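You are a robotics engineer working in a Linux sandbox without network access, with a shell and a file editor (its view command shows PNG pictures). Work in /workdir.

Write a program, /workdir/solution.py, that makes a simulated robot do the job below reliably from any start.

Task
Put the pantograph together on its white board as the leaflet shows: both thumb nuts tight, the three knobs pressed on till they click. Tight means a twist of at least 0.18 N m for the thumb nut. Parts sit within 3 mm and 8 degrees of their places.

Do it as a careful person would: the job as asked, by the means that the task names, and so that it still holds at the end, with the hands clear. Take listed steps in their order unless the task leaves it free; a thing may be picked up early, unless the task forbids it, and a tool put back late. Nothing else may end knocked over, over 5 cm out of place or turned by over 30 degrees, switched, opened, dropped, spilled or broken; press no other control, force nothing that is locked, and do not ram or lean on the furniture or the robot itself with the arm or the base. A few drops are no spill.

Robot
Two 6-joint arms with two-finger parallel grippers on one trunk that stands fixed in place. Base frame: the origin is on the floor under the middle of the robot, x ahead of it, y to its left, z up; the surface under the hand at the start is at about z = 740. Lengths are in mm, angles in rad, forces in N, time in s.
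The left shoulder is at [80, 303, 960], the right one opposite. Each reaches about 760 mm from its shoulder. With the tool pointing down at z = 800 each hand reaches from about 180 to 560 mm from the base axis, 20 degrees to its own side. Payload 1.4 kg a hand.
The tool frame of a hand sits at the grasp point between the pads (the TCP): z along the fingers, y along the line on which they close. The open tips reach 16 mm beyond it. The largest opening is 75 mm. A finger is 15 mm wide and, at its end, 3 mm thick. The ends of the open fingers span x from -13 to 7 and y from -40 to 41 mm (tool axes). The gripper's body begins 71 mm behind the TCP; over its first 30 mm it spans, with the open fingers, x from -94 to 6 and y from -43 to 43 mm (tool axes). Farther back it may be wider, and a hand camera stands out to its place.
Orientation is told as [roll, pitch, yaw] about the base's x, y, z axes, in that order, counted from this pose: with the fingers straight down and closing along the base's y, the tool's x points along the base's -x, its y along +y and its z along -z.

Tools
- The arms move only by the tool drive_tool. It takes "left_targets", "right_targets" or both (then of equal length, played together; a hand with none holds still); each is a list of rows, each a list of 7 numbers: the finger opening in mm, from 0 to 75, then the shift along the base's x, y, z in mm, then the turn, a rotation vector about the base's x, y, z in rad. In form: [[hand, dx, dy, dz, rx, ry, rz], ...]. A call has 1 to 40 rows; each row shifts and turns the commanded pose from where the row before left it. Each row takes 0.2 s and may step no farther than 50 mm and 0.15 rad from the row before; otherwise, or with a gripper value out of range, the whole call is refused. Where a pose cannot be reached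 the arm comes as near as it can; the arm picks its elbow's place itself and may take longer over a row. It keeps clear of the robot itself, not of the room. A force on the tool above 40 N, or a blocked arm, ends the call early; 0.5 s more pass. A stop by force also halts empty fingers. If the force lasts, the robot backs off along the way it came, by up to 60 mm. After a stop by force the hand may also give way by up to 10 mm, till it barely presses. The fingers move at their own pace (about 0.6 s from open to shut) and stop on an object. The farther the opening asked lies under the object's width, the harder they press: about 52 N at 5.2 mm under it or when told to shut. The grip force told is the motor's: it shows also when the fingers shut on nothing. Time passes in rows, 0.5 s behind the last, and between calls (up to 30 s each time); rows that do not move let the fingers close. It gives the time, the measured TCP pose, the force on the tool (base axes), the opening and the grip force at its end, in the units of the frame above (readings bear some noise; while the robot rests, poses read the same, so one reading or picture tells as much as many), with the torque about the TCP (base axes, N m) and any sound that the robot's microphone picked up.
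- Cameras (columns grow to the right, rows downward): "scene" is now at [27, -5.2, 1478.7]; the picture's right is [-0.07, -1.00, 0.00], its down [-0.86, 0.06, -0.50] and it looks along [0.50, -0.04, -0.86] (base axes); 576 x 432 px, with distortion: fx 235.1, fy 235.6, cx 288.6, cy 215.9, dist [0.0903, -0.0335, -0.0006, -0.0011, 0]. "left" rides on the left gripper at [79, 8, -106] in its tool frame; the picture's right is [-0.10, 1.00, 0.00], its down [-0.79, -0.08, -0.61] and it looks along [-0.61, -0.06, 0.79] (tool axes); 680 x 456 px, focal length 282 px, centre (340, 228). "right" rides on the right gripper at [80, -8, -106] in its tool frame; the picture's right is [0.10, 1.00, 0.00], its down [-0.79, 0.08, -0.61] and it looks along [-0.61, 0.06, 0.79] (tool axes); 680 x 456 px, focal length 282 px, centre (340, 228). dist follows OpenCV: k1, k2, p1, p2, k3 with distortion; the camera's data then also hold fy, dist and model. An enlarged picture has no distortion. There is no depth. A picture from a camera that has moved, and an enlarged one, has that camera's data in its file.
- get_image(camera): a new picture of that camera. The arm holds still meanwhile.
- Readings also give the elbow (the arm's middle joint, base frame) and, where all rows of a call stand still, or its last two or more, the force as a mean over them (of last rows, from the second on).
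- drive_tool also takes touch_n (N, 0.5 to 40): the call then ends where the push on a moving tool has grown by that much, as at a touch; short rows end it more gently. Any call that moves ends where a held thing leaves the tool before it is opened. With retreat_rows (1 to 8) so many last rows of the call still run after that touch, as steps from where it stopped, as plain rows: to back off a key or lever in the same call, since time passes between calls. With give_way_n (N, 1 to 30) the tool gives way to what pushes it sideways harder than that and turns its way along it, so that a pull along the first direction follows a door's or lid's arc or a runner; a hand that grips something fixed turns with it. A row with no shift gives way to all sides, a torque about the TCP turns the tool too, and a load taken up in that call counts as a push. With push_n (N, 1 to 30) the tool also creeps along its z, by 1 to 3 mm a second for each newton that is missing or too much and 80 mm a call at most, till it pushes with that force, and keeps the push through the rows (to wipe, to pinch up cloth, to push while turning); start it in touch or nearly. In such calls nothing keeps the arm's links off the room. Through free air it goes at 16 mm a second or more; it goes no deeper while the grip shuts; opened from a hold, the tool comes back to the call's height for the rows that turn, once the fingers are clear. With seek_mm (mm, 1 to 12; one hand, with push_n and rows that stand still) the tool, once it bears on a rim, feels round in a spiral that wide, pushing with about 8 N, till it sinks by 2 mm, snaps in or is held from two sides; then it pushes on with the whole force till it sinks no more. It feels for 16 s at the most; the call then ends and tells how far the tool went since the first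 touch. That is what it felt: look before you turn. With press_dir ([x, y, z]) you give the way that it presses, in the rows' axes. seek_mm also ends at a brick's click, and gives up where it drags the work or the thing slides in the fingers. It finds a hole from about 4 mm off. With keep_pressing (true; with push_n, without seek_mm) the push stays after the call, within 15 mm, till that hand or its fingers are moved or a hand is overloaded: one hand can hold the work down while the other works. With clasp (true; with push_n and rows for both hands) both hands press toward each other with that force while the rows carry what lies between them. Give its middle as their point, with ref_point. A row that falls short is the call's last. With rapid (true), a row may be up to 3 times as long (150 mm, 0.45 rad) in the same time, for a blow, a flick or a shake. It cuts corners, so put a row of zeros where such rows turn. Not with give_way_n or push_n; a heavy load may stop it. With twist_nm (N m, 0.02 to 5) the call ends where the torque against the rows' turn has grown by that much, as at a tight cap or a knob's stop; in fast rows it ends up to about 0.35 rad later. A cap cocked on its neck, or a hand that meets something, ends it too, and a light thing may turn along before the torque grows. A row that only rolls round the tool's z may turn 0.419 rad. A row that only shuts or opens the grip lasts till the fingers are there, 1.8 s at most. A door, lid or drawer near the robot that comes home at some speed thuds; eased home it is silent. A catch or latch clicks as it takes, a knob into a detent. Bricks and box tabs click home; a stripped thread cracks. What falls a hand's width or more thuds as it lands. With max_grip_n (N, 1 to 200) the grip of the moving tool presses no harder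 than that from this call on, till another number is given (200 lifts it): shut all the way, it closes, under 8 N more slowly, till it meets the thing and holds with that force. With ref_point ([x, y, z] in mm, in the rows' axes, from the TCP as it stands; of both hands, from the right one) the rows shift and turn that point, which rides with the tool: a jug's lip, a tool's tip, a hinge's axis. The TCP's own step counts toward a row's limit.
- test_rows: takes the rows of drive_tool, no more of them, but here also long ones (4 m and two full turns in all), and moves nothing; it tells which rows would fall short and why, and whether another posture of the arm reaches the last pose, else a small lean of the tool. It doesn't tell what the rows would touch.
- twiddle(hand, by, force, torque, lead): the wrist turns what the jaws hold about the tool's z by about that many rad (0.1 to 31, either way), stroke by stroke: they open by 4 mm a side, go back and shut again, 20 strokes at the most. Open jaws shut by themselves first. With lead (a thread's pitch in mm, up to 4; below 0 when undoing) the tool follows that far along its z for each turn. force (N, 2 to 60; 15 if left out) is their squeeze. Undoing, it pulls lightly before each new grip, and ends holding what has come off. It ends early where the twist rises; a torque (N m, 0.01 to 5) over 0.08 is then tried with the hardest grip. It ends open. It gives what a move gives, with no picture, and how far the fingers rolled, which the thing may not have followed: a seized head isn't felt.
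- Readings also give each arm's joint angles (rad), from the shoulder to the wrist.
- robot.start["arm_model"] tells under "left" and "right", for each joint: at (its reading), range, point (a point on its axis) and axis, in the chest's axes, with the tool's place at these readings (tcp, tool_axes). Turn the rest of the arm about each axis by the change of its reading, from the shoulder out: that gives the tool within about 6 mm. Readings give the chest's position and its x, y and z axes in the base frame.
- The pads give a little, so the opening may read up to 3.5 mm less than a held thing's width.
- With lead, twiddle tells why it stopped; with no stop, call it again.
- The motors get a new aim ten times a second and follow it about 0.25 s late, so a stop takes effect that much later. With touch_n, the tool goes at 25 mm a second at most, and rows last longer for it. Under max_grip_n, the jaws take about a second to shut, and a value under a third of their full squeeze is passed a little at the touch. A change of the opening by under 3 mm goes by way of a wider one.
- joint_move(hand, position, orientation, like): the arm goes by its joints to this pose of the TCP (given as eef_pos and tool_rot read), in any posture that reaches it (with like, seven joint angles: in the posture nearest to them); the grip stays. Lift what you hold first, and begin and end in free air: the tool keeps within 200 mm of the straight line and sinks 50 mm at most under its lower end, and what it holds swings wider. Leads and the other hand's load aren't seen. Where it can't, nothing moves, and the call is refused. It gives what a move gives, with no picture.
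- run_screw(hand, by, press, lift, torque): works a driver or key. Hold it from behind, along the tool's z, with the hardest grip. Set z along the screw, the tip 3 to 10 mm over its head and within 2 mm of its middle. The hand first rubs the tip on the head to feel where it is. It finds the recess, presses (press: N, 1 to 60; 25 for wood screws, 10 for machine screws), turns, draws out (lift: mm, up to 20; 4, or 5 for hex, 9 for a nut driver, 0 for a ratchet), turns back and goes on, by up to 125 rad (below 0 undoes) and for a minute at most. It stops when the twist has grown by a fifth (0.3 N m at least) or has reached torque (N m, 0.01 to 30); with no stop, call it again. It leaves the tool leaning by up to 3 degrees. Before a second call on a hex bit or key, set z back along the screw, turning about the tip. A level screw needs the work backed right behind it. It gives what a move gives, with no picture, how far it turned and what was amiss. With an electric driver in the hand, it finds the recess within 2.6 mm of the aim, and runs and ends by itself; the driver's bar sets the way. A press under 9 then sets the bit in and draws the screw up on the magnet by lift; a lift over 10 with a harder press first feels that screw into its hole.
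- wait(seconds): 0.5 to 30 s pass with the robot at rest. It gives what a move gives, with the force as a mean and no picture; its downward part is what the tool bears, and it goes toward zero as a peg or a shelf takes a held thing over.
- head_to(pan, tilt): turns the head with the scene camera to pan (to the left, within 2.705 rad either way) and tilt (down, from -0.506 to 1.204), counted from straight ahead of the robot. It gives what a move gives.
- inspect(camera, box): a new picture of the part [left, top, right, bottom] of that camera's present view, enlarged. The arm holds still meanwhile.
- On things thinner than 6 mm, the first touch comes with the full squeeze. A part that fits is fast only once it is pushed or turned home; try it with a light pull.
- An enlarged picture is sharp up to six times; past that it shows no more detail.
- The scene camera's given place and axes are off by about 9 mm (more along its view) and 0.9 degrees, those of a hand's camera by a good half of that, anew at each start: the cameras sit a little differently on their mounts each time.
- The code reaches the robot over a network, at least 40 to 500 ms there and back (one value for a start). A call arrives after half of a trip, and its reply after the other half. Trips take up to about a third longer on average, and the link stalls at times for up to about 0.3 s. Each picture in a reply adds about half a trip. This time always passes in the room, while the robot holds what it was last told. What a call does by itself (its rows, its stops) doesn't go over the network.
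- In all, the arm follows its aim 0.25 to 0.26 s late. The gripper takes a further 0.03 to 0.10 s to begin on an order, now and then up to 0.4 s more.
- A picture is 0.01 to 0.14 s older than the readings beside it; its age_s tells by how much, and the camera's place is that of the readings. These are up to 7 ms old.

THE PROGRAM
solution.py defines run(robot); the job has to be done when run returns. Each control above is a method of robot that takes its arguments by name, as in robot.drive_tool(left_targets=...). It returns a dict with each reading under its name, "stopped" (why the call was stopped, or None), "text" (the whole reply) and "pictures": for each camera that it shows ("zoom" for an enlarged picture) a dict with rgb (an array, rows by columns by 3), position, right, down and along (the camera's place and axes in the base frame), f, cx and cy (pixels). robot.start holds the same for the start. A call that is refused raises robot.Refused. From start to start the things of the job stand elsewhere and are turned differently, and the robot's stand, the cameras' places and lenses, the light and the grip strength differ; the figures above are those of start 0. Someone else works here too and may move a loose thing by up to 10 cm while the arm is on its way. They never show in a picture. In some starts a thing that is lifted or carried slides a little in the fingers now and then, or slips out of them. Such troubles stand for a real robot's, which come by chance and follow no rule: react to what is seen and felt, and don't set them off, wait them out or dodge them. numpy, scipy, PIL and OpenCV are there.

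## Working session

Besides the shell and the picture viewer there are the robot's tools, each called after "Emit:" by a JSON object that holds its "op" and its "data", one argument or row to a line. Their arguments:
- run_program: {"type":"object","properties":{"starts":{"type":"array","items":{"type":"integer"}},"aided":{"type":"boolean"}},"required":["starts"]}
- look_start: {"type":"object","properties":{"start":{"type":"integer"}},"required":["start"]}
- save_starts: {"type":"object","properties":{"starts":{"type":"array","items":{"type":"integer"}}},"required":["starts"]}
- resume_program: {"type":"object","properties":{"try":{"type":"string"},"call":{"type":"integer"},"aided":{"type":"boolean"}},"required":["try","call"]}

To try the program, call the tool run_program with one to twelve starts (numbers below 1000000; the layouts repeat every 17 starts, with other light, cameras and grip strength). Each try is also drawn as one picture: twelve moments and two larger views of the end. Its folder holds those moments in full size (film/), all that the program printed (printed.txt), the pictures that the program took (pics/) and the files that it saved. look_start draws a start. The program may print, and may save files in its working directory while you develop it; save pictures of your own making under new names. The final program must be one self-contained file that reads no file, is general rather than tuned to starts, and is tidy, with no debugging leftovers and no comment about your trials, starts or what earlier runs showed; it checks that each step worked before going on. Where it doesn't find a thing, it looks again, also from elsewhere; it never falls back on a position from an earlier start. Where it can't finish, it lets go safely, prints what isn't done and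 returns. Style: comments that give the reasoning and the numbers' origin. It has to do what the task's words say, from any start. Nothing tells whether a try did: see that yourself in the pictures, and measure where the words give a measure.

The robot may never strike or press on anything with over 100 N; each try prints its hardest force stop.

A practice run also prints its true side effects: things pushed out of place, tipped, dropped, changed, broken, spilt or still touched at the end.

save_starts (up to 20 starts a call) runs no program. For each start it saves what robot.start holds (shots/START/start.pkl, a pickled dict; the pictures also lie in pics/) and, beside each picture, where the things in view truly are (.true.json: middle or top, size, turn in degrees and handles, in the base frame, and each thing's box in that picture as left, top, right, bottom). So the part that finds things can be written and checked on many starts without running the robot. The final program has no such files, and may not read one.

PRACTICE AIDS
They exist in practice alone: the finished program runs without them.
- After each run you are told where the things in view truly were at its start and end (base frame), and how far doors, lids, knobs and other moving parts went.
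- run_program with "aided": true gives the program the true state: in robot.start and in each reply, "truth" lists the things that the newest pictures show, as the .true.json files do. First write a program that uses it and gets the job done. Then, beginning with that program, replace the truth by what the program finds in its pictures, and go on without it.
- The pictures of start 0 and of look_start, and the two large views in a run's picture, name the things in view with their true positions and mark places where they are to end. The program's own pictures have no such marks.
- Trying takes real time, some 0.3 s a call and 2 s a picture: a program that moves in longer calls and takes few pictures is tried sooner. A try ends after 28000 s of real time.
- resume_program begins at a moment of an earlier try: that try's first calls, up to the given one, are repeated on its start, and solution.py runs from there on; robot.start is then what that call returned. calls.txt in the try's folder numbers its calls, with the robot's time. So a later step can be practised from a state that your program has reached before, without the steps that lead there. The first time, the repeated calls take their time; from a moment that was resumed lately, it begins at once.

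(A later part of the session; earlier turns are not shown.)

```bash
cd /workdir/dev; cat p6_hand.py p7_scene.py
```

```text
# ---------------------------------------------------------------------------------------------
# A hand with its camera
# ---------------------------------------------------------------------------------------------

SAFE = 82.0             # 10 mm above the tallest thing, the lead holder in its bar
BACK = 105.0            # farther back than this the leaflet may be in the way
FRONT = 250.0           # nearer than this to the robot's axis its own body may be


def tool_at(p, yaw=0.0, lean=0.0):
    """A tool pose that closes level; it leans about that line, the fingers pointing outward."""
    return pose(p, rot([0, 0, yaw]) @ rot([0, -lean, 0]) @ DOWN)


def around(low, high, heights=(TABLE, 60)):
    """The corners of a region."""
    return np.array([(x, y, z) for x in (low[0], high[0]) for y in (low[1], high[1]) for z in heights], float)


def enlarge(robot, name, view, points):
    """A new picture of the part of a camera's view in which the points lie."""
    pixels = view.project(points)[0]
    half = view.size / 2 * np.clip((np.ptp(pixels, axis=0) / view.size).max(), 1 / 6, 1)
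    middle = np.clip((pixels.min(0) + pixels.max(0)) / 2, half, view.size - half)
    reply = robot.inspect(camera=name, box=np.r_[middle - half, middle + half].round().astype(int).tolist())
    return Picture(reply["pictures"]["zoom"], view.camera)


class Hand(Arm):
    def __init__(self, robot, side, things):
        super().__init__(robot, side)
        self.things, self.held, self.in_hand, self.source = things, None, None, None
        self.outward = 1 if side == "left" else -1
        self.mount = self.told_mount = inv(self.command) @ told_camera(robot.start["pictures"][side])
        self.parked = False

    @property
    def width(self):
        return float(self.reading("width"))

    def bearing(self, p):
        """The direction from the shoulder to p."""
        way = p[:2] - apply(self.base, self.chain.points[0])[:2]
        return np.arctan2(way[1], way[0])

    def bodies(self, but=None):
        """All that may hide something from this hand's camera."""
        if self.held:
            self.held.T = self.T @ self.in_hand
        bodies = [(thing.solids, thing.T) for thing in self.things if thing is not but] + [(PLATE, self.base)]
        return bodies + gripper(self.T, self.width) + [(BOARD, np.eye(4))] * (but is not None)

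    # Looking

    def view(self):
        """A picture of the hand's camera, taken anew if the arm has swayed since its last reading."""
        for _ in range(4):
            data = self.robot.get_image(camera=self.side)["pictures"][self.side]
            if norm(gap(self.chain.forward(self.q)[0] @ self.told_mount, told_camera(data))[:3]) < 1.8:
                break
            self.drive([self.aim] * 3)
        return Picture(data, self.T @ self.mount)

    def close_up(self, view, thing, T, margin):
        """The view, and an enlarged one of the thing at the pose T."""
        low, high = thing.points.min(0) - margin, thing.points.max(0) + margin
        if "bar" in thing.kind:     # only the piece before the fingers is near enough to tell more
            middle = apply(inv(T) @ self.T, [20, 0, PINCH])[0]
            low[0], high[0] = middle - 35, middle + 35
        return [view, enlarge(self.robot, self.side, view, apply(T, around(low, high, (low[2], high[2]))))]

    def fix(self, view, free=True):
        """Correct the arm and the view by the board in it. Only a free arm teaches anything lasting."""
        doubt = np.repeat([4, 0.012], 3) * (1 + 4 / (1 + len(self.sightings) / 2))
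        fit = Fit([view], BOARD, np.eye(4), spread_about(np.eye(4), view.camera, doubt), self.bodies())
        good = fit.support > 0.6 and fit.count > 60
        if good:
            seen = inv(fit.T) @ view.camera @ inv(self.mount)
            carry = spread_about(seen, np.eye(4), np.ones(6))
            self.learn(seen, carry @ fit.covariance @ carry.T + np.diag(np.repeat([0.15, 0.001], 3) ** 2))
            view.camera = self.T @ self.mount
            if not free:
                self.sightings.pop()
        return good

    def find_mount(self, views):
        """Where the camera sits on the hand, from the open fingers in its pictures."""
        fingers = finger(-1, self.width / 2) + finger(1, self.width / 2)
        spread = spread_about(np.eye(4), self.mount, [4, 4, 6, 0.005, 0.005, 0.005])
        fits = [Fit([view.placed(self.mount)], fingers, np.eye(4), spread) for view in views]
        best = sorted(fits, key=lambda fit: -fit.support)[:3]
        return inv(moved(np.eye(4), np.median([gap(np.eye(4), fit.T) for fit in best], 0))) @ self.mount

    def calibrate(self, base):
        """Look at the board from poses that between them bend every joint both ways."""
        self.told_base, views = base, []
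        self.set_errors(self.errors)
        for x, y, z, roll, lean in [(0, 60, 150, 0, 0.2), (-30, 80, 110, -1.4, 0), (-20, 110, 110, 1.4, 0),
                                    (20, 0, 110, 0.9, 0.45), (40, -50, 110, 0, 0.5), (-20, -20, 110, -0.9, 0.45)]:
            p = np.array([x, y * self.outward, z])
            self.travel(self.lenient(tool_at(p, self.bearing(p) + roll * self.outward, lean), 0.25))
            views.append(self.view())
            self.fix(views[-1])
        if len(self.sightings) < 4:
            raise Trouble(f"the {self.side} hand's camera does not find the board")
        mount = self.find_mount(views)
        change, self.mount = self.mount @ inv(mount), mount
        self.sightings = [(q, T @ change, blur) for q, T, blur in self.sightings]
        self.refit(4)

    # Travelling

    def lenient(self, T, margin=0.02):
        """T, leaning outward by as little as it takes to reach it."""
        axis = rot([0, 0, self.bearing(T[:3, 3])]) @ [0, -1, 0]
        options = np.array([pose(T[:3, 3], rot(axis * lean) @ T[:3, :3]) for lean in np.arange(0, 0.9, 0.015)])
        return options[np.minimum(self.margin(options), margin).argmax()]

    def aloft(self, T):
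        """T, raised till the gripper and what it holds pass over everything."""
        points = HULL if not self.held else np.vstack([HULL, apply(self.in_hand, self.held.points)])
        return raised(T, max(0, SAFE - apply(T, points)[:, 2].min()))

    def doorway(self, p):
        """The point clear of the leaflet and of the robot's body from which the arm goes straight to p."""
        p = p - max(p[0] - BACK, 0) * np.array([1, np.tan(self.bearing(p)), 0])
        return np.r_[max(p[0], self.base[0, 3] + FRONT), p[1:]]

    def way_to(self, goal):
        """Joint angles that lead up, across and down to goal, starting and ending each leg gently."""
        self.forget_place()
        start, q0, q1 = self.T, self.q, self.joints_for(goal)
        up, over = self.aloft(start)[:3, 3], self.aloft(goal)[:3, 3]
        corners = np.array([up, self.doorway(up), self.doorway(over), over] if norm(over - up) > 40 else [up, over])
        marks = np.r_[0, np.cumsum(norm(np.diff(corners, axis=0), axis=1))]

        def shares(rows):
            return (1 - np.cos(np.linspace(0, np.pi, int(rows) + 2)[1:])) / 2

        poses = [raised(start, s * (up[2] - start[2, 3])) for s in shares((up[2] - start[2, 3]) / 20)]
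        for s in shares(max(marks[-1] / 28, abs(q1 - q0).max() / 0.09)):
            p = [np.interp(s * marks[-1], marks, column) for column in corners.T]
            poses.append(self.aloft(pose(p, self.model(q0 + s * (q1 - q0))[0][:3, :3])))
        poses += [raised(goal, (1 - s) * (over[2] - goal[2, 3])) for s in shares((over[2] - goal[2, 3]) / 15)]
        return [self.joints_for(self.lenient(T)) for T in poses]

    def travel(self, goal):
        self.parked, way = False, self.way_to(goal)
        self.settle(way[-1], way=way)

    def shift(self, q, within=None):
        """A short move through free air."""
        rows = int(norm(gap(self.T, self.model(q)[0]) * [1, 1, 1, 200, 200, 200]) / 15) + 2
        self.settle(q, within, way=np.linspace(self.aim, q, rows)[1:])

    def park(self):
        """Go beside the shoulder, out of the head camera's view and of the other arm's way."""
        if not self.parked:
            self.parked = self.drive(self.way_to(self.told_base @ tool_at([220, 540 * self.outward, 930], self.outward)))


# ---------------------------------------------------------------------------------------------
# Finding things with the head camera
# ---------------------------------------------------------------------------------------------

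YAWS = np.radians(np.arange(-90, 90, 3))
# The materials' log(R / G) and log(B / G), less those of the white board.
TINTS = {"table": (-0.24, -0.09), "blue": (-0.46, 0.48), "red": (0.92, -0.07), "wood": (0.3, -0.39),
         "brass": (0.24, -0.82), "grey": (0, 0.06)}
# How many there are of each kind, its tint, and half its size from above. What could pass for a
# piece of another thing comes after that thing.
KIT = {"long bar": (2, "wood", (136, 11)), "short bar": (2, "wood", (75, 11)), "holder block": (1, "wood", (24, 24)),
       "pivot foot": (2, "red", (13, 13)), "threaded foot": (2, "blue", (13, 13)), "pivot knob": (2, "red", (11, 11)),
       "thumb nut": (2, "brass", (13, 13)), "anchor knob": (1, "grey", (14, 14)), "ring weight": (1, "grey", (13, 13)),
       "lead holder": (1, "grey", (30, 7))}


class TopView:
    """Pictures redrawn as one seen from above, true for what lies at the height z."""

    def __init__(self, pictures, z, low, high, cell):
        xs, ys = (np.arange(a, b, cell) for a, b in zip(low, high))
        self.cell, self.places = cell, np.stack(np.meshgrid(xs, ys, [z], indexing="ij"), -1)[:, :, 0]
        self.eye = pictures[0].camera[:3, 3]
        self.seen, self.colour = np.zeros(self.places.shape[:2], bool), np.zeros(self.places.shape, np.float32)
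        for picture in pictures:
            held = picture.holds(self.places, 1)
            self.colour[held] = np.log(sample(picture.blurred(0.8), picture.project(self.places)[0]) + 12)[held]
            self.seen |= held

    def at_height(self, points, z):
        """Where the lines of sight through the points reach the height z."""
        return self.eye + (points - self.eye) * (z - self.eye[2]) / (points[..., 2:] - self.eye[2])

    def within(self, points):
        """The cells within the convex outline of the points."""
        cells = (self.at_height(points, self.places[0, 0, 2]) - self.places[0, 0]) / self.cell
        outline = cv2.convexHull(np.int32(cells[:, 1::-1].round()))
        return cv2.fillConvexPoly(np.zeros(self.seen.shape, np.uint8), outline, 1) > 0

    def rectangles(self, feature, half, yaws, border, least):
        """Poses at which the feature fills a rectangle and not its border, best first."""
        reach = int((norm(half) + border) / self.cell) + 1
        offsets = np.stack(np.meshgrid(*[np.arange(-reach, reach + 1) * self.cell] * 2, indexing="ij"), -1)
        scores = []
        for yaw in yaws:
            outside = (abs(offsets @ rot([0, 0, yaw])[:2, :2]) - half).max(-1)
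            inner, rim = outside < 0, (outside >= 0) & (outside < border)
            scores.append(cv2.filter2D(np.float32(feature * self.seen), -1, inner / inner.sum() - rim / rim.sum(),
                                       borderType=cv2.BORDER_CONSTANT))
        score, best = np.max(scores, 0), np.argmax(scores, 0)
        while score.max() > least:
            at = np.unravel_index(score.argmax(), score.shape)
            T = upright(self.places[at], yaws[best[at]])
            yield T
            score[self.within(apply(T, around(-np.add(half, border), np.add(half, border), [0])))] = 0


class Head:
    """The scene camera, once it has found the board."""

    def __init__(self, robot):
        self.robot = robot
        for pan, tilt in [(0, 1.05), (0.3, 0.95), (-0.3, 0.95), (0, 1.2)]:
            robot.head_to(pan=pan, tilt=tilt)
            if self.find_board():
                return
        raise Trouble("the board is not to be seen")

    def find_board(self):
        data = self.robot.get_image(camera="scene")["pictures"]["scene"]
        told = told_camera(data)
        view = Picture(data, raised(told, TABLE - TABLE_HEIGHT))
        low, high = (100, -480), (800, 480)                 # where the arms can work
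        top = TopView([enlarge(self.robot, "scene", view, around(low, high))], 0, low, high, 5)
        pale = top.colour.min(-1)
        pale = np.clip(pale - np.median(pale[top.seen]), 0, 1)
        for guess in islice(top.rectangles(pale, (135, 195), YAWS, 25, 0), 3):
            close = enlarge(self.robot, "scene", view, apply(guess, around((-165, -225), (165, 225))))
            fit = max((Fit([close], BOARD, guess @ upright([0, 0, 0], yaw), [6, 6, 10, 0.015, 0.015, 0.03])
                       for yaw in (0, np.pi)), key=lambda fit: fit.support)
            if fit.support > 0.7:
                self.view = view.placed(inv(fit.T) @ view.camera)
                self.base = inv(upright([*guess[:2, 3], TABLE_HEIGHT - TABLE], yaw_of(fit.T)))
                return True
        return False

    def enlarge(self, low, high, heights=(TABLE, 60)):
        return enlarge(self.robot, "scene", self.view, around(low, high, heights))

    def find_leaflet(self):
        """The leaflet stands behind the board, where a hand could brush it."""
        picture = self.enlarge((135, -260), (400, 260), (TABLE, 270))
        fits = [Fit([picture], SHEET, upright([x, 0, TABLE], yaw), [15, 20, 0, 0, 0, 0.08])
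                for x in (195, 235) for yaw in (-0.15, 0, 0.15)]
        return Thing("leaflet", max(fits, key=lambda fit: fit.support).T, placed=True)

    def survey(self, things):
        """Find all loose things anew, in pictures that cover what the hands reach round the board."""
        things[:] = [thing for thing in things if thing.placed]
        Survey([self.enlarge((x, y), (x + 310, y + 400)) for x in (-240, 30) for y in (-560, -200, 160)], things, self.base)


class Survey:
    """Adds to things what the pictures show: patches of the right tint to which the right shape fits."""

    def __init__(self, pictures, things, base):
        self.pictures, self.things, self.fixed = pictures, things, [(PLATE, base), (BOARD, np.eye(4))]
        top = self.top = TopView(pictures, 0, (-240, -560), (340, 560), 2)
        colour = top.colour - np.percentile(top.colour[top.within(BOARD[0].points)], 65, axis=0)
        tint = colour[..., ::2] - colour[..., 1:2]
        nearest = norm(tint[:, :, None] - np.array(list(TINTS.values())), axis=-1).argmin(-1)
        masks = {name: nearest == i for i, name in enumerate(TINTS)}
        masks["grey"] &= colour[..., 1] < -0.45             # darker than the board in a shadow
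        self.open = top.within(top.places[cv2.blur(np.float32(masks["table"]), (7, 7)) > 0.55])
        for solids, T in [(BOARD[1:], np.eye(4))] + [(thing.solids, thing.T) for thing in things]:
            self.strike_out(solids, T)
        for kind, (count, tint, half) in KIT.items():
            missing = count - sum(thing.kind == kind for thing in things)
            if missing:
                spots = top.rectangles(masks[tint] & self.open, half, YAWS if half[0] > half[1] else [0], 8, 0.25)
                self.take(kind, missing, [self.best_fit(kind, spot) for spot in islice(spots, missing + 5)])

    def strike_out(self, solids, T):
        for solid in solids:
            self.open &= ~self.top.within(apply(T, solid.points))

    def fit(self, kind, guess, spread):
        pictures = sorted(self.pictures, key=lambda p: abs(p.project(guess[:3, 3])[0] / p.size - 0.5).max())
        others = self.fixed + [(thing.solids, thing.T) for thing in self.things]
        return Fit(pictures[:4 if "bar" in kind else 1], SHAPE[kind], guess, spread, others)

    def best_fit(self, kind, spot):
        grounds, yaws, turn = [0 if (abs(spot[:2, 3]) < (135, 195)).all() else TABLE], [0], 0
        if "bar" in kind:
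            grounds, yaws, turn = [RAILS] + grounds, [yaw_of(spot)], 0.02
        elif "foot" in kind or "block" in kind:
            yaws, turn = [-0.52, 0, 0.52], 0.25
        places = [(*self.top.at_height(spot[:3, 3], z + SHAPE[kind][0].centre[2])[:2], z) for z in grounds]
        fits = [self.fit(kind, upright(p, yaw), [4, 4, 0.5, 0, 0, turn]) for p in places for yaw in yaws]
        return max(fits, key=lambda fit: fit.support)

    def take(self, kind, missing, fits):
        taken = []
        say('   cand',kind,[(round(float(f.support),2),*f.T[:3,3].round().tolist()) for f in fits if f.support>.45])
        for fit in sorted(fits, key=lambda fit: -fit.support):
            if fit.support > 0.6 and len(taken) < missing and all(norm(gap(T, fit.T)[:3]) > 15 for T in taken):
                taken.append(fit.T)
                self.things.append(Thing(kind, fit.T))
                self.strike_out(SHAPE[kind], fit.T)
                if kind == "holder block" and not any(thing.kind == "lead holder" for thing in self.things):
                    self.take("lead holder", 1, [self.fit("lead holder", raised(fit.T, 6), [0.7, 0.7, 0.5, 0.01, 0.01, 0])])
```

```bash
cd /workdir/dev; cat p8_plan.py p9_job.py
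```

```text
# ---------------------------------------------------------------------------------------------
# Choosing hands and grasps
# ---------------------------------------------------------------------------------------------

# For each kind: its width where it is held, and the height of the fingertips above its bottom.
HOLD = {"pivot foot": (8, 24), "threaded foot": (8, 24), "long bar": (20, 1), "short bar": (20, 1),
        "thumb nut": (27, 3.5), "pivot knob": (20, 4), "anchor knob": (27, 4), "lead holder": (16, 42),
        "ring weight": (26, 1.5)}
GAPE = 16.0             # the fingers open this much wider than the thing
EASY_LEAN = 0.22        # the wrist is then right above the fingertips, and a push does not bend it
DETOUR = 1.2            # the cost of setting a thing down on the way, in the units of Planner.costs


def gripper_points(width):
    """Points a few mm apart on the fingers, the palm and the camera, in the tool's frame."""
    points = [(x, side * (width / 2 + t), z) for z in np.arange(16, -60, -4.0) for side in (-1, 1)
              for x in np.linspace(6, -6 - 0.87 * (16 - z), 4 + int(16 - z) // 8)
              for t in (0, np.interp(-z, [-16, 18, 63], [2, 9, 30]))]
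    points += [(x, y, -59) for x in np.linspace(-95, 9, 12) for y in np.linspace(-56, 56, 13)]
    points += [(x, y, z) for x, z in [(67, -115), (79, -106), (91, -97), (99, -107), (106, -117)] for y in range(-25, 26, 10)]
    return np.array(points)


def grasps(thing):
    """Poses of the tool in the thing's frame, as an array [grasp, equal turn], and their leans."""
    kind, turns, tips = thing.kind, thing.turns, HOLD[thing.kind][1]
    yaws = np.radians(np.arange(0, 90, 10)) if turns == 4 else [0]
    # A long bar is held just behind its middle hole, which the camera then sees.
    shift = {"long bar": 26, "short bar": -8}.get(kind, 0)
    options = [(lean, yaw) for lean in EASY_LEAN + 0.075 * np.arange(-7, 10) for yaw in yaws]
    poses = [tool_at([shift, 0, tips + 6 * np.cos(lean) + 5 * abs(np.sin(lean))], yaw, lean) @ pose([1, 0, -PINCH])
             for lean, yaw in options]
    equal = [upright([0, 0, 0], 2 * np.pi * k / turns) for k in range(turns)]
    return np.array(equal)[None] @ np.array(poses)[:, None], np.array(options)[:, 0]


class Planner:
    """Rates the grasps of one thing among the others."""
    CELL, CORNER, CELLS = 2.0, np.array([-500, -800]), (550, 800)
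    TIGHT = {2: np.inf, 4: 1.2, 7: 0.5, 11: 0.25}           # the cost of coming nearer than so many mm

    def __init__(self, thing, things):
        self.thing = thing
        self.grasps, self.leans = grasps(thing)
        self.points = gripper_points(HOLD[thing.kind][0] + GAPE)
        self.others = [(other.solids, other.T) for other in things if other is not thing]
        # All moves near things are straight up or down, so a map of heights tells what is free.
        heights = np.full(self.CELLS, TABLE, np.float32)
        pieces = [apply(T, solid.points) for solids, T in self.others + [(BOARD, np.eye(4))] for solid in solids]
        for points in sorted(pieces, key=lambda points: points[:, 2].max()):
            cv2.fillConvexPoly(heights, cv2.convexHull(np.int32(self.cells(points))[::-1].T.copy()), points[:, 2].max())
        self.widened = {r: cv2.dilate(heights, cv2.getStructuringElement(cv2.MORPH_ELLIPSE, (r | 1, r | 1)))
                        for r in self.TIGHT}

    def cells(self, points):
        cells = ((points[..., :2] - self.CORNER) / self.CELL).round().astype(int).clip(0, np.array(self.CELLS) - 1)
        return cells[..., 0], cells[..., 1]

    def crowding(self, points):
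        """The cost of the nearest approach of each set of points to the other things."""
        cells = self.cells(points)
        return sum(np.where((points[..., 2] < self.widened[r][cells] - 1).any(-1), cost, 0) for r, cost in self.TIGHT.items())

    def costs(self, hand, T):
        """For each grasp and equal turn, how awkward it is for the hand with the thing at T."""
        tools = T @ self.grasps
        q = hand.roughly(tools)
        able = np.minimum(hand.chain.margin(q), hand.margin(raised(tools, 45))) > 0.02
        able &= (abs(q[..., 5]) < 1.9) & (tools[..., 2, 2] < -0.5)
        cost = 2.5 * np.maximum(1 - q[..., 2], 0) + 0.1 * q[..., 5] ** 2 + 0.5 * (q[..., 4] - np.pi / 2) ** 2
        cost[~able] = np.inf
        for index in zip(*np.nonzero(able)):
            cost[index] += self.crowding(apply(tools[index], self.points))
            if T[0, 3] - hand.base[0, 3] < FRONT + 100:
                room = hand.chain.room(q[index])
                cost[index] += 15 / room - 0.3 * min(1, 50 / room) if room > 7 else np.inf
        eyes = (tools[able] @ hand.mount)[:, :3, 3]
        cost[able] += 1.5 * hidden(eyes, apply(T, self.thing.middle + [0, 0, 5]), self.others)
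        return cost

    def leg(self, hand, starts, ends, strain):
        """The best grasp for both ends of a carry: its cost, the hand, the grasp as at each end."""
        total = starts.min(1) + ends.min(1) + strain * abs(self.leans - EASY_LEAN)
        best = total.argmin()
        return total[best], hand, self.grasps[best, starts[best].argmin()], self.grasps[best, ends[best].argmin()]

    def plan(self, hands, target, stops, strain):
        """The next carry toward target: hand, grasp to take it with, grasp to leave it with, and where.

        That is the target itself, or else one of the stops, from which it goes on with another grasp
        or hand. strain is the cost of leaning at the target, for each rad.
        """
        starts = {hand: self.costs(hand, self.thing.T) for hand in hands}
        ends = {hand: self.costs(hand, target) for hand in hands}
        first = itemgetter(0)
        plans = [(*self.leg(hand, starts[hand], ends[hand], strain), target) for hand in hands]
        least = (min(self.leg(hand, starts[hand], np.zeros((1, 1)) * self.leans[:, None], 1)[0] for hand in hands)
                 + min(self.leg(hand, ends[hand], np.zeros((1, 1)) * self.leans[:, None], strain)[0] for hand in hands))
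        for stop in stops if min(plans, key=first)[0] > least + DETOUR else []:
            if self.crowding(apply(stop, self.thing.points)) == 0:
                there = {hand: self.costs(hand, stop) for hand in hands}
                to = min((self.leg(hand, starts[hand], there[hand], 1) for hand in hands), key=first)
                on = min((self.leg(hand, there[hand], ends[hand], strain) for hand in hands), key=first)
                plans.append((to[0] + on[0] + DETOUR, *to[1:], stop))
        cost, *plan = min(plans, key=first)
        if cost == np.inf:
            raise Trouble(f"no hand can get at the {self.thing.kind}")
        return plan


# ---------------------------------------------------------------------------------------------
# Handling one thing
# ---------------------------------------------------------------------------------------------

THREAD_PITCH = 1.25     # the posts are M8
TIGHT = 0.45            # N m: twice the 0.18 that is asked, and the wrist's friction, which shows in the reading


class Worker(Hand):
    """A hand that picks things up, fits them, presses and turns them."""

    def sees(self, thing, T):
        """Whether the thing is clear of the robot's plate for the camera of a tool at T."""
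        return not hidden(thing.T[None, :3, 3], (T @ self.mount)[:3, 3], [(PLATE, pose([12, 0, 0]) @ self.base)])[0]

    def sight(self, thing, doubt):
        """Look at a loose thing. A small miss is put down to the arm, which is less sure than the survey."""
        yaw = 0 if thing.turns == ROUND else 0.25 * doubt / thing.points[:, 0].max()
        fit = Fit(self.close_up(self.view(), thing, thing.T, 3 * doubt), thing.solids, thing.T,
                  [doubt, doubt, 0.6 * doubt, 0.004, 0.004, yaw], self.bodies(thing))
        miss = gap(thing.T, fit.T)
        say('sight',thing.kind,round(fit.support,2),fit.count,mm(miss))
        if fit.support < 0.55 or norm(miss[:3]) > 4 * doubt:
            raise Trouble(f"the {thing.kind} is not where it was")
        self.drift -= miss[:3]
        thing.T = moved(thing.T, miss * [0, 0, 0, 0, 0, 1])

    def pick(self, thing, grasp):
        width, tips = HOLD[thing.kind]
        self.opening = width + GAPE
        look = self.lenient(self.aloft(thing.T @ grasp @ pose([0, 0, -40])))
        while not self.sees(thing, look):
            look = pose([10, 0, 0]) @ look
        self.travel(look)
        # Steel is hard to tell from afar, so the lead holder is first found by its block.
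        blocks = [other for other in self.things if "block" in other.kind and norm(gap(other.T, thing.T)[:2]) < 5]
        self.sight((blocks + [thing])[0], 6)
        clear = thing.points[:, 2].max() - tips + 12
        self.shift(self.joints_for(raised(thing.T @ grasp, clear)), 1.5)
        if self.sees(thing, self.T):
            self.sight(thing, 2)
        above = self.joints_for(raised(thing.T @ grasp, clear))
        if norm(self.aside(above)[:2]) > 2.5:
            self.shift(above, 1.5)
        left = self.lower(thing.T @ grasp)
        say('at grasp',mm(gap(thing.T@grasp,self.T)))
        if left > 4:
            raise Trouble(f"the fingers stopped {left:.0f} mm too high at the {thing.kind}")
        self.grip(0)
        if not width - 5 < self.width < width + 2:
            raise Trouble(f"the fingers closed to {self.width} mm on the {thing.kind}")
        self.held, self.in_hand, self.source = thing, inv(self.T) @ thing.T, (thing.T, grasp)
        self.in_hand[1, 3] = 0      # the fingers have centred it
        self.rise(50 if blocks else 20)

    def measure(self, free=True):
        """See how the thing lies in the fingers, in which it may slide at any time. Returns the pictures."""
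        thing, view = self.held, self.view()
        self.fix(view, free)
        T = self.T @ self.in_hand
        pictures, fits = self.close_up(view, thing, T, 16), []
        for doubt in (1.5, 5):
            spread = spread_about(T, self.T @ pose([0, 0, PINCH]), [doubt, 0.6, doubt, 0.015, 0.02 * doubt, 0.008])
            if "foot" in thing.kind:    # held by its round pin, it can also spin
                spread = np.c_[spread, np.r_[0, 0, 0, T[:3, 2] * 0.05 * doubt]]
            fits.append(Fit(pictures, thing.solids, T, spread, self.bodies(thing)))
            if fits[-1].support > 0.8:
                break
        fit = max(fits, key=lambda fit: fit.support + 0.08 * (fit is fits[0]))
        say('measure',[round(float(f.support),2) for f in fits],fit.count,mm(gap(self.in_hand,inv(self.T)@fit.T)),self.width)
        if fit.support < 0.45:
            raise Trouble(f"the {thing.kind} is not seen in the fingers")
        self.in_hand = inv(self.T) @ fit.T
        return pictures

    def tool_for(self, target, grasp):
        """The pose of the tool that brings what it holds to target, turned as near to the grasp as may be."""
        off = yaw_of(grasp @ self.in_hand)
        if self.held.turns != ROUND:
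            off -= wrap(off, 2 * np.pi / self.held.turns)
        return target @ upright([0, 0, 0], off) @ inv(self.in_hand)

    def target(self, step, seats, pictures):
        """The step's place, moved to where its pins or its hole are seen: the feet have play in their pockets."""
        points, shifts = [], []
        for joint in [joint for joint in step.joints if joint in seats or joint == "anchor"]:
            points.append(np.r_[JOINT[joint], step.T[2, 3] + step.entry])
            shifts.append(np.zeros(3))
            if joint in seats:
                seat, home = seats[joint]
                spread = [0.7, 0.7, 0.2, 0.004, 0.004, 0.5 / seat.points[:, 0].max()]
                fit = Fit(pictures, seat.solids, seat.T, spread, self.bodies(seat))
                seat.T = fit.T if fit.support > 0.5 else seat.T
                shifts[-1] = apply(seat.T @ inv(home), points[-1]) - points[-1]
                say('  seat',joint,round(fit.support,2),fit.count,shifts[-1])
        if not points:
            return step.T
        arms = points - np.mean(points, 0)
        yaw = np.cross(arms, shifts)[:, 2].sum() / ((arms ** 2).sum() + 1)
        shift = np.mean(shifts, 0) + np.cross([0, 0, yaw], step.T[:3, 3] - np.mean(points, 0))
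        return moved(step.T, np.r_[shift[:2], 0, 0, 0, yaw])

    def put(self, step, grasp, seats):
        """Line the thing up over its pins or its hole and lower it; if it catches, feel round, or try anew."""
        self.travel(self.model(self.hover(raised(self.tool_for(step.T, grasp), step.entry), 19))[0])
        for _ in range(4):
            for allowed in (0, 0.9, 1.1, 1.3):
                goal = self.tool_for(self.target(step, seats, self.measure()), grasp)
                above = self.hover(raised(goal, step.entry), 11)
                say('aside',mm(self.aside(above)))
                if norm(self.aside(above)[:2]) < allowed:
                    break
                self.shift(above, 0.7)
            self.lower(raised(goal, step.entry - 5), entry=5)
            for radius in (0, 3, 5):
                if radius:
                    self.wiggle(radius, 0.006 * radius)
                self.lower(raised(goal, step.slack - 1), force=3)
                self.measure(free=False)
                left = gap(step.T, self.T @ self.in_hand)[2]
                say('sits',radius,mm(gap(step.T, self.T @ self.in_hand)),self.reading('wrist_force'))
                if left < step.slack + 2:
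                    return
            self.relax()
            self.rise(step.entry - left + 19)
        raise Trouble(f"the {step.kind} stays {left:.0f} mm above its place")

    def set_down(self, place, grasp):
        self.travel(self.lenient(raised(self.tool_for(place, grasp), 50 if self.held.kind == "lead holder" else 14)))
        self.fix(self.view())
        self.lower(self.lenient(raised(self.tool_for(place, grasp), -2)))
        self.release()

    def release(self):
        self.relax()
        self.held.T, self.held = self.T @ self.in_hand, None
        self.grip(self.width + GAPE)
        self.rise(30)

    def look_at(self, thing, T):
        """Fit a thing that should be at about the pose T on the board; returns how far it is off."""
        view = self.view()
        self.fix(view)
        tilt = 0.25 / thing.points[:, 0].max()
        fit = Fit(self.close_up(view, thing, T, 10), thing.solids, T,
                  [1.5, 1.5, 2.5, tilt, tilt, 0 if thing.turns == ROUND else 0.03], self.bodies(thing))
        say('check',thing.kind,round(fit.support,2),fit.count,mm(gap(T,fit.T)))
        if fit.support < 0.5:
            raise Trouble(f"the {thing.kind} is not seen where it was put")
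        thing.T = fit.T

    def press(self, clicks):
        """Push the knob in the fingers down, ever harder, till one more click than these is heard."""
        q = self.q
        for force in range(8, 25, 4):       # it takes about 5 N, and friction swallows 3
            self.drive(np.linspace(self.aim, q + self.bearing_down(q, force), 4)[1:])
            say('press',force,self.reading('wrist_force'),self.clicks-clicks)
            if self.clicks > clicks:
                return
        print(f"No click was heard from the {self.held.kind}, pressed with {force} N.")

    def sweep(self, planner, grasp):
        """The widest run of yaws through which this grasp can turn the planner's nut clockwise."""
        p = planner.thing.T[:3, 3]
        yaws = self.bearing(p) + np.linspace(1.75, -1.75, 26)
        tools = np.array([upright(p, yaw) @ grasp for yaw in yaws])
        able = (self.margin(raised(tools, 25)) > 0.12) & (self.roughly(tools)[:, 2] > 0.65)
        able &= planner.crowding(np.array([apply(tool, planner.points) for tool in tools])) < np.inf
        run = max(np.split(np.arange(len(yaws)), np.flatnonzero(np.diff(able)) + 1), key=lambda run: able[run].sum())
        return yaws[run[able[run]]]

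    def swing(self, p, grasp, yaws, force=0.0, **options):
        """Turn the grasp about the upright through p. The wrist's own axis lies beside the fingers."""
        aims = [self.joints_for(upright(p, yaw) @ grasp) for yaw in yaws]
        return self.drive([aim + self.bearing_down(aim, force) for aim in aims], **options)

    def stroke(self, nut, grasp, yaws):
        """Grip the nut, turn it and let go; returns whether it got tight.

        The hand bears down all the while, so that the foot stays in the pocket that keeps it from turning.
        """
        p, tight = nut.T[:3, 3], False
        self.lower(upright(p, yaws[0]) @ grasp, within=1.5)
        g=gap(upright(p, yaws[0]) @ grasp,self.T)[:3]
        self.grip(0)
        if abs(self.width - HOLD[nut.kind][0] + 1.5) > 3.5:
            raise Trouble(f"the fingers closed to {self.width} mm on the nut")
        if not self.swing(p, grasp, yaws[1:], 3, twist_nm=0.2):
            yaw = yaws.mean() + wrap(yaw_of(self.T @ inv(grasp)) - yaws.mean())
            M=[round(yaw-yaws[0],2)]
            while yaw > yaws[-1] - 0.1 and not tight and not self.lost():
                self.swing(p, grasp, [yaw - 0.03, yaw - 0.06], 3)
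                yaw, tight = yaw - 0.06, self.reading("moment")[2] > TIGHT
                M.append(self.reading('moment')[2])
            say('  twist',np.array(M)*100,(self.q-self.aim)*1e3)
        say('stroke',g,(self.T@inv(grasp))[:3,3]-p,self.reading('moment')*100,self.reading('wrist_force'),self.width)
        self.relax()
        self.grip(HOLD[nut.kind][0] + GAPE)
        return tight

    def lost(self):
        return self.width < 2

    def tighten(self, nut, step, grasp, yaws):
        self.opening = HOLD[nut.kind][0] + GAPE
        self.travel(raised(upright(nut.T[:3, 3], yaws[0]) @ grasp, 25))
        self.look_at(nut, upright(nut.T[:3, 3]))
        self.shift(self.joints_for(raised(upright(nut.T[:3, 3], yaws[0]) @ grasp, 20)), 1.5)
        advance = THREAD_PITCH * np.ptp(yaws) / (2 * np.pi)
        for count in range(int(gap(step.T, nut.T)[2] / advance) + 8):
            if self.stroke(nut, grasp, yaws):
                self.rise(30)
                self.look_at(nut, upright(nut.T[:3, 3]))
                if gap(step.T, nut.T)[2] > 2:
                    raise Trouble("the nut went stiff above the bar")
                return
            nut.T = raised(nut.T, -advance)
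            self.swing(nut.T[:3, 3] + [0, 0, 7], grasp, yaws[::-1])
            self.trim(self.aim)
            if count % 4 == 0:
                self.look_at(nut, upright(nut.T[:3, 3]))
                say('nut z',gap(step.T, nut.T)[:3])
        raise Trouble("the nut turns and turns without getting tight")
```

```bash
cd /workdir/dev; cat pa_job.py ck.py harness.py g0.py ed.py u.py
```

```text
# ---------------------------------------------------------------------------------------------
# The job
# ---------------------------------------------------------------------------------------------

class Step:
    """One part of the leaflet: its joints, its height there, and the height at which it meets them.

    It slides down to slack above its place; the rest takes turning or pressing.
    """

    def __init__(self, kind, joints, z, meets, slack=0.0):
        self.kind, self.joints, self.entry, self.slack = kind, joints.split(), meets - z, slack
        first, last = JOINT[self.joints[0]], JOINT[self.joints[-1]]
        self.T = upright([*(first + last) / 2, z], np.arctan2(*(last - first)[::-1]))
        self.name = f"{kind} ({', '.join(self.joints)})"

    def holds(self, thing, slack):
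        """Whether the thing sits in this place, within a little less than the task's 3 mm and 8 degrees."""
        miss = gap(self.T, thing.T)[:3]
        miss[2] -= np.clip(miss[2], 0, slack)
        yaw = 0 if thing.turns == ROUND else wrap(yaw_of(thing.T) - yaw_of(self.T), 2 * np.pi / thing.turns)
        return norm(miss) < 2.9 and np.hypot(tilt_of(thing.T), yaw) < 0.12


STEPS = [Step("pivot foot", "far", 0, 5.6), Step("pivot foot", "near", 0, 5.6),
         Step("threaded foot", "left", 0, 5.6), Step("threaded foot", "right", 0, 5.6),
         Step("long bar", "anchor left far", FOOT_TOP, 49.5), Step("short bar", "near right", FOOT_TOP, 49.5),
         Step("short bar", "near left", LOWER_TOP, 49.5), Step("long bar", "lead right far", LOWER_TOP, 49.5),
         Step("thumb nut", "left", UPPER_TOP, 50, 7.5), Step("thumb nut", "right", UPPER_TOP, 50, 7.5),
         Step("anchor knob", "anchor", LOWER_TOP, 40, 3), Step("pivot knob", "far", UPPER_TOP, 49, 3),
         Step("pivot knob", "near", UPPER_TOP, 49, 3),
         Step("lead holder", "lead", 0, UPPER_TOP), Step("ring weight", "lead", 58, 71)]


class Job:
    def __init__(self, robot):
        self.robot, self.things, self.seats, self.head = robot, [], {}, None
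        self.hands = [Worker(robot, side, self.things) for side in ("left", "right")]

    def make_way(self, hand=None):
        for other in self.hands:
            if other is not hand:
                other.park()

    def prepare(self):
        self.make_way()
        self.head = Head(self.robot)
        self.things.append(self.head.find_leaflet())
        self.head.survey(self.things)
        for hand in self.hands:
            self.make_way(hand)
            hand.calibrate(self.head.base)

    def let_go(self):
        """Put back what a hand still holds, and take both hands out of the way."""
        for hand in self.hands:
            if hand.held and not hand.lost():
                hand.set_down(*hand.source)
            hand.held = None
            if not hand.parked:
                hand.relax()
                hand.grip(max(hand.opening, min(hand.width + GAPE, 75)))
        self.make_way()

    def insist(self, action, *arguments):
        """Do something; after any trouble clear the hands, look at everything again and try anew."""
        for tries_left in range(5, -1, -1):
            try:
                return action(*arguments)
            except Trouble as trouble:
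                say('TROUBLE',trouble)
                if not tries_left:
                    raise
                print(f"Looking again: {trouble}.")
                self.let_go()
                self.head.survey(self.things)

    def fetch(self, step, thing):
        """Bring the thing to its place, by way of a stop if no one grasp does for both ends. Returns the hand."""
        stops = [upright([x, y, 0]) for x, y in [(6, 0), (-100, -75), (-100, 70), (-50, -160), (60, -140), (60, 140)]]
        if "bar" in step.kind:
            stops = [upright([6 - 0.77 * s, 0.64 * s, LOWER_TOP], yaw_of(step.T)) for s in (0, 13, 26)]
        while True:
            hand, first, last, place = Planner(thing, self.things).plan(self.hands, step.T, stops, 1)
            say('PLAN',step.name,hand.side,thing.T[:3,3],place[:3,3],round(np.arcsin((first[:3,2]@np.cross(first[:3,1],[0,0,1]))),2),hand.roughly(thing.T@first)[[2,5]],hand.roughly(place@last)[[2,5]])
            self.make_way(hand)
            hand.pick(thing, first)
            if place is step.T:
                hand.put(step, last, self.seats)
                return hand
            hand.set_down(place, last)
            hand.look_at(thing, upright([*thing.T[:2, 3], place[2, 3]], yaw_of(thing.T)))
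            stops = []

    def place(self, step):
        loose = [thing for thing in self.things if thing.kind == step.kind and not thing.placed]
        if not loose:
            raise Trouble(f"no loose {step.kind} is to be seen")
        thing = min(loose, key=lambda thing: norm(thing.centre - step.T[:3, 3]))
        clicks = {hand: hand.clicks for hand in self.hands}
        hand = self.fetch(step, thing)
        if "knob" in step.kind:
            hand.press(clicks[hand])
        hand.release()
        slack = step.slack if "nut" in step.kind else 0
        hand.look_at(thing, raised(step.T, slack))
        if not step.holds(thing, slack):
            raise Trouble(f"the {step.kind} is seen {norm(gap(step.T, thing.T)[:3]):.0f} mm off its place, or askew")
        thing.placed = True
        return thing

    def tighten(self, step, nut):
        """Tighten a nut with the hand and the lean that give the longest strokes."""
        planner, options = Planner(nut, self.things), []
        for hand in self.hands:
            for grasp, lean in zip(planner.grasps[:, 0], planner.leans):
                if 0.2 < lean < 0.55:
                    yaws = hand.sweep(planner, grasp)
                    options.append((len(yaws) - 12 * lean - 2 * hand.parked, hand, grasp, yaws))
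        _, hand, grasp, yaws = max(options, key=itemgetter(0))
        say('TIGHTEN',hand.side,round(np.arccos(-grasp[2,2]),2),len(yaws))
        if len(yaws) < 5:
            raise Trouble("no hand has room to turn the nut")
        self.make_way(hand)
        hand.tighten(nut, step, grasp, yaws)

    def do(self, step):
        thing = self.insist(self.place, step)
        if "nut" in step.kind:
            self.insist(self.tighten, step, thing)
        for joint in step.joints:
            if "foot" in step.kind or joint == "lead":
                self.seats[joint] = thing, step.T


def run(robot):
    job, remaining = Job(robot), list(STEPS)
    try:
        job.prepare()
        while remaining:
            save(job,len(STEPS)-len(remaining))
            job.do(remaining[0])
            remaining.pop(0)
        print("The pantograph is put together.")
    except (Trouble, robot.Refused) as trouble:
        say('GIVE UP',trouble)
        print(f"Stopped: {trouble}. Not done: {'; '.join(step.name for step in remaining)}.")
    job.let_go()
    final(job)

def save(job,i):
    st=dict(i=i,n=NCALL[0],things=[(t.kind,t.T,t.placed) for t in job.things],hands=[{k:v for k,v in h.__dict__.items() if k not in('robot','things','chain','held')} for h in job.hands],view=job.head.view.__dict__,base=job.head.base,start=job.robot.start)
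    pickle.dump(st,open(f'state{i}.pkl','wb')); say('STATE',i)
def restore(robot,f):
    st=pickle.load(open(f,'rb')); robot.start=st['start']; job=Job(robot); NCALL[0]=st['n']
    for k,T,p in st['things']: job.things.append(Thing(k,T)); job.things[-1].placed=p
    for h,d in zip(job.hands,st['hands']): h.__dict__.update(d)
    for s in STEPS[:st['i']]:
        t=min((t for t in job.things if t.kind==s.kind),key=lambda t:norm(gap(t.T,s.T)[:3]))
        for j in s.joints:
            if 'foot' in s.kind or j=='lead': job.seats[j]=t,s.T
    job.head=Head.__new__(Head); job.head.robot=robot; job.head.base=job.hands[0].told_base; job.head.view=Picture.__new__(Picture); job.head.view.__dict__.update(st['view'])
    return job,st['i']
def final(job):
    if job.head:
        for lo,hi in(((-140,-200),(140,200)),((-140,-200),(40,20)),((-140,-20),(140,200))):
            p=job.head.enlarge(lo,hi); keep(what='final',pic=_pic(p),truth=TRUTH[0],base=job.head.base)
RESUME=None
_run0=run
def run(robot):
    if not RESUME: return _run0(robot)
    job,i0=restore(robot,RESUME)
    for i in ORDER or range(i0,len(STEPS)):
        save(job,i); job.do(STEPS[i])
    job.let_go(); final(job)


# ---- development harness ----
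import pickle, time, sys, traceback
np.set_printoptions(precision=1, suppress=True, linewidth=200)
LOG = []; _f = []; NCALL = [0]; NOW = [0]; PICNO = {}; TRUTH = [None]
def say(*a):
    if not _f: _f.append(open('log.txt', 'w'))
    print(f'[{NCALL[0]} {NOW[0]:.0f}s]', *a, file=_f[0], flush=True)
def keep(**k):
    with open('log.pkl', 'ab') as f: pickle.dump(dict(n=NCALL[0], **k), f)
class Spy:
    def __init__(s, robot): s._r = robot; s.start = robot.start; s.Refused = robot.Refused; keep(what='start', start={k: v for k, v in robot.start.items()})
    def __getattr__(s, name):
        f = getattr(s._r, name)
        def g(**k):
            r = f(**k); NCALL[0] += 1; NOW[0] = r.get('t', NOW[0])
            for c, p in (r.get('pictures') or {}).items(): p['no'] = (NCALL[0], c); cv2.imwrite(f'p{NCALL[0]:04d}.png', np.ascontiguousarray(p['rgb'][..., ::-1]))
            if r.get('truth'): TRUTH[0] = r['truth']
            keep(what='call', name=name, args=k, r={a: ({c: {x: y for x, y in p.items() if x != 'rgb'} for c, p in v.items()} if a == 'pictures' else v) for a, v in r.items()})
            if r.get('stopped'): say('STOP', r['stopped'])
            if r.get('heard'): say('SOUND', name, r['heard'])
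            if 'out of reach' in r['text']: say('SHORT', r['text'].split('out of reach')[1].split('\n')[0][35:])
            return r
        return g
_pi = Picture.__init__
def _p(s, data, camera): _pi(s, data, camera); s.no = data.get('no')
Picture.__init__ = _p
def _name(solids):
    for k, v in list(SHAPE.items()) + [('BOARD', BOARD), ('PALM', PALM), (-1, FINGERS[-1]), (1, FINGERS[1])]:
        if v is solids: return k
def _pic(p): return dict(no=p.no, f=p.f, centre=p.centre, camera=p.camera.copy())
_fi = Fit.__init__
def _ff(s, pictures, solids, guess, spread, others=()):
    _fi(s, pictures, solids, guess, spread, others)
    keep(what='fit', kind=_name(solids), pics=[_pic(p) for p in pictures], guess=guess, spread=spread, others=[(_name(a), T) for a, T in others], T=s.T, support=s.support, count=s.count, doubt=s.doubt, by=sys._getframe(1).f_code.co_name)
Fit.__init__ = _ff
def mm(t): return np.asarray(t) * [1, 1, 1, 1e3, 1e3, 1e3]
_le = Arm.learn
def _l(s, seen, cov):
    a = gap(s.T, seen); _le(s, seen, cov); keep(what='learn', side=s.side, q=s.q, seen=seen, cov=cov, miss=a, local=s.local, errors=s.errors, base=s.told_base, mount=s.mount)
Arm.learn = _l
_run = run
def run(robot):
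    t = time.time(); c = time.process_time()
    try: _run(Spy(robot))
    except Exception: say(traceback.format_exc()); print(traceback.format_exc()[-300:])
    say('real', time.time() - t, 'cpu', time.process_time() - c)
import pickle,glob,sys,os
os.environ['OMP_NUM_THREADS']='1'
for f in sorted(glob.glob('/workdir/dev/p[0-9a-f]_*.py')): exec(compile(open(f).read(),f,'exec'))
from u import mont
from PIL import Image
np.set_printoptions(precision=1,suppress=True,linewidth=220)
def mm(t): return np.asarray(t)*[1,1,1,1e3,1e3,1e3]
def rundir(n,st=None): return glob.glob(f'/workdir/runs/{n:03d}_*'+('' if st is None else f'start{st}'))[0]
def load(d):
    out=[]
    with open(d+'/log.pkl','rb') as f:
        try:
            while 1: out.append(pickle.load(f)); out[-1]['dir']=d
        except Exception: pass
    return out
def getpic(d,m):
    p=Picture(dict(rgb=np.array(Image.open((glob.glob(f"{d}/p{m['no'][0]:04d}.png")+[f"{d}/pics/{m['no'][0]:03d}_{m['no'][1]}.png"])[0]).convert('RGB')),f=m['f'],cx=m['centre'][0]+.5,cy=m['centre'][1]+.5),m['camera']); return p
def named(k): return {**SHAPE,'BOARD':BOARD,'PALM':PALM,**FINGERS}[k]
def refit(e,**kw):
    a=dict(pictures=[getpic(e['dir'],m) for m in e['pics']],solids=named(e['kind']),guess=e['guess'],spread=e['spread'],others=[(named(k),T) for k,T in e['others'] if k is not None]); a.update(kw)
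    return Fit(**a)
def draw(fit,k=0,gam=.7):
    e=fit.edges[k]; im=(255*(e.picture.rgb/255)**gam).astype(np.uint8); o=sum(len(x.points) for x in fit.edges[:k])
    for u,g in zip(e.linear(fit.T)[0],fit.found[o:]): cv2.circle(im,tuple(int(v*16) for v in u),16,(0,255,0) if g else (255,0,255),-1,cv2.LINE_AA,4)
    return im
def show(es,cols=4,sc=.55,out='/tmp/m1.png',k=0):
    ims=[];ns=[]
    for e in es:
        F=refit(e); ims.append(draw(F,min(k,len(F.edges)-1)) if F.support else getpic(e['dir'],e['pics'][0]).rgb); ns.append(f"{e['dir'].split('start')[-1]}:{e['n']} {e['by']} {e['kind']} {F.support:.2f}")
    mont(ims,cols,out,sc,ns)
def shape_fit(build,g0,sd,views,iters=5,reaches=(14,9,5,3,3,3,3,3)):
    g0=np.array(g0,float);sd=np.array(sd,float);g=g0.copy();fits=[None]*len(views)
    for it in range(iters):
        H=np.eye(len(g));b=-(g-g0)/sd; cache={}
        for vi,(pics,guess,spread,others,*ex) in enumerate(views):
            key=tuple(ex)
            if key not in cache: cache[key]=(build(g,*ex),[build(g+np.eye(len(g))[k]*.02,*ex) for k in range(len(g))])
            S,Sd=cache[key]
            if fits[vi] is None: F=fits[vi]=Fit(pics,S,guess,spread,others)
            F=fits[vi]; F.edges=[Edges(p,S,F.T,others) for p in pics]; F.count=0; F.finely()
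            reach=reaches[it]
            off,wo,G=(np.concatenate(c) for c in zip(*(e.search(F.T,reach) for e in F.edges)))
            P=np.vstack([e.points for e in F.edges]);N=np.vstack([e.normals for e in F.edges])
            sup=lambda S:np.array([(N@s.points.T).max(1)-(N*P).sum(1) for s in S])
            s0=sup(S); own=(abs(s0)+np.array([np.maximum((P@s.faces[:,:3].T+s.faces[:,3]).max(1),0) for s in S])).argmin(0); r=np.arange(len(P))
            k=norm(G[:,:3],axis=1)
            B=np.array([(sup(x)-s0)[own,r]/.02 for x in Sd]).T*k[:,None]*sd; A=G@F.spread
            w=wo/(1+(off/(reach/4))**2)/.7**2
            Haa=A.T@(A*w[:,None])+np.eye(A.shape[1]); Hba=B.T@(A*w[:,None]); K=Hba@inv(Haa)
            H+=B.T@(B*w[:,None])-K@Hba.T; b+=B.T@(w*off)-K@(A.T@(w*off)-F.x)
        if it<iters-1: g+=np.linalg.solve(H,b)*sd
    return g,np.sqrt(np.diag(inv(H)))*sd,fits
def sub(f,a,b,n=1):
    s=open(f).read(); assert s.count(a)>=1,(f,a); assert n==0 or s.count(a)==n,(f,a,s.count(a)); open(f,'w').write(s.replace(a,b))
def between(f,a,b,new):
    s=open(f).read(); i=s.index(a); j=s.index(b,i+1) if b else len(s); open(f,'w').write(s[:i]+new+s[j:])
import numpy as np,cv2
from PIL import Image
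def mont(ims,cols,out='/tmp/m.png',sc=1,names=None):
    ims=[cv2.resize(np.ascontiguousarray(i),None,fx=sc,fy=sc,interpolation=cv2.INTER_AREA if sc<1 else cv2.INTER_CUBIC) for i in ims]
    h=max(i.shape[0] for i in ims);w=max(i.shape[1] for i in ims)
    M=np.zeros((h*((len(ims)+cols-1)//cols),w*cols,3),np.uint8)
    for k,i in enumerate(ims):
        if names: cv2.putText(i,str(names[k]),(3,14),0,.5,(255,255,0),1)
        M[k//cols*h:k//cols*h+i.shape[0],k%cols*w:k%cols*w+i.shape[1]]=i
    Image.fromarray(M).save(out)
```

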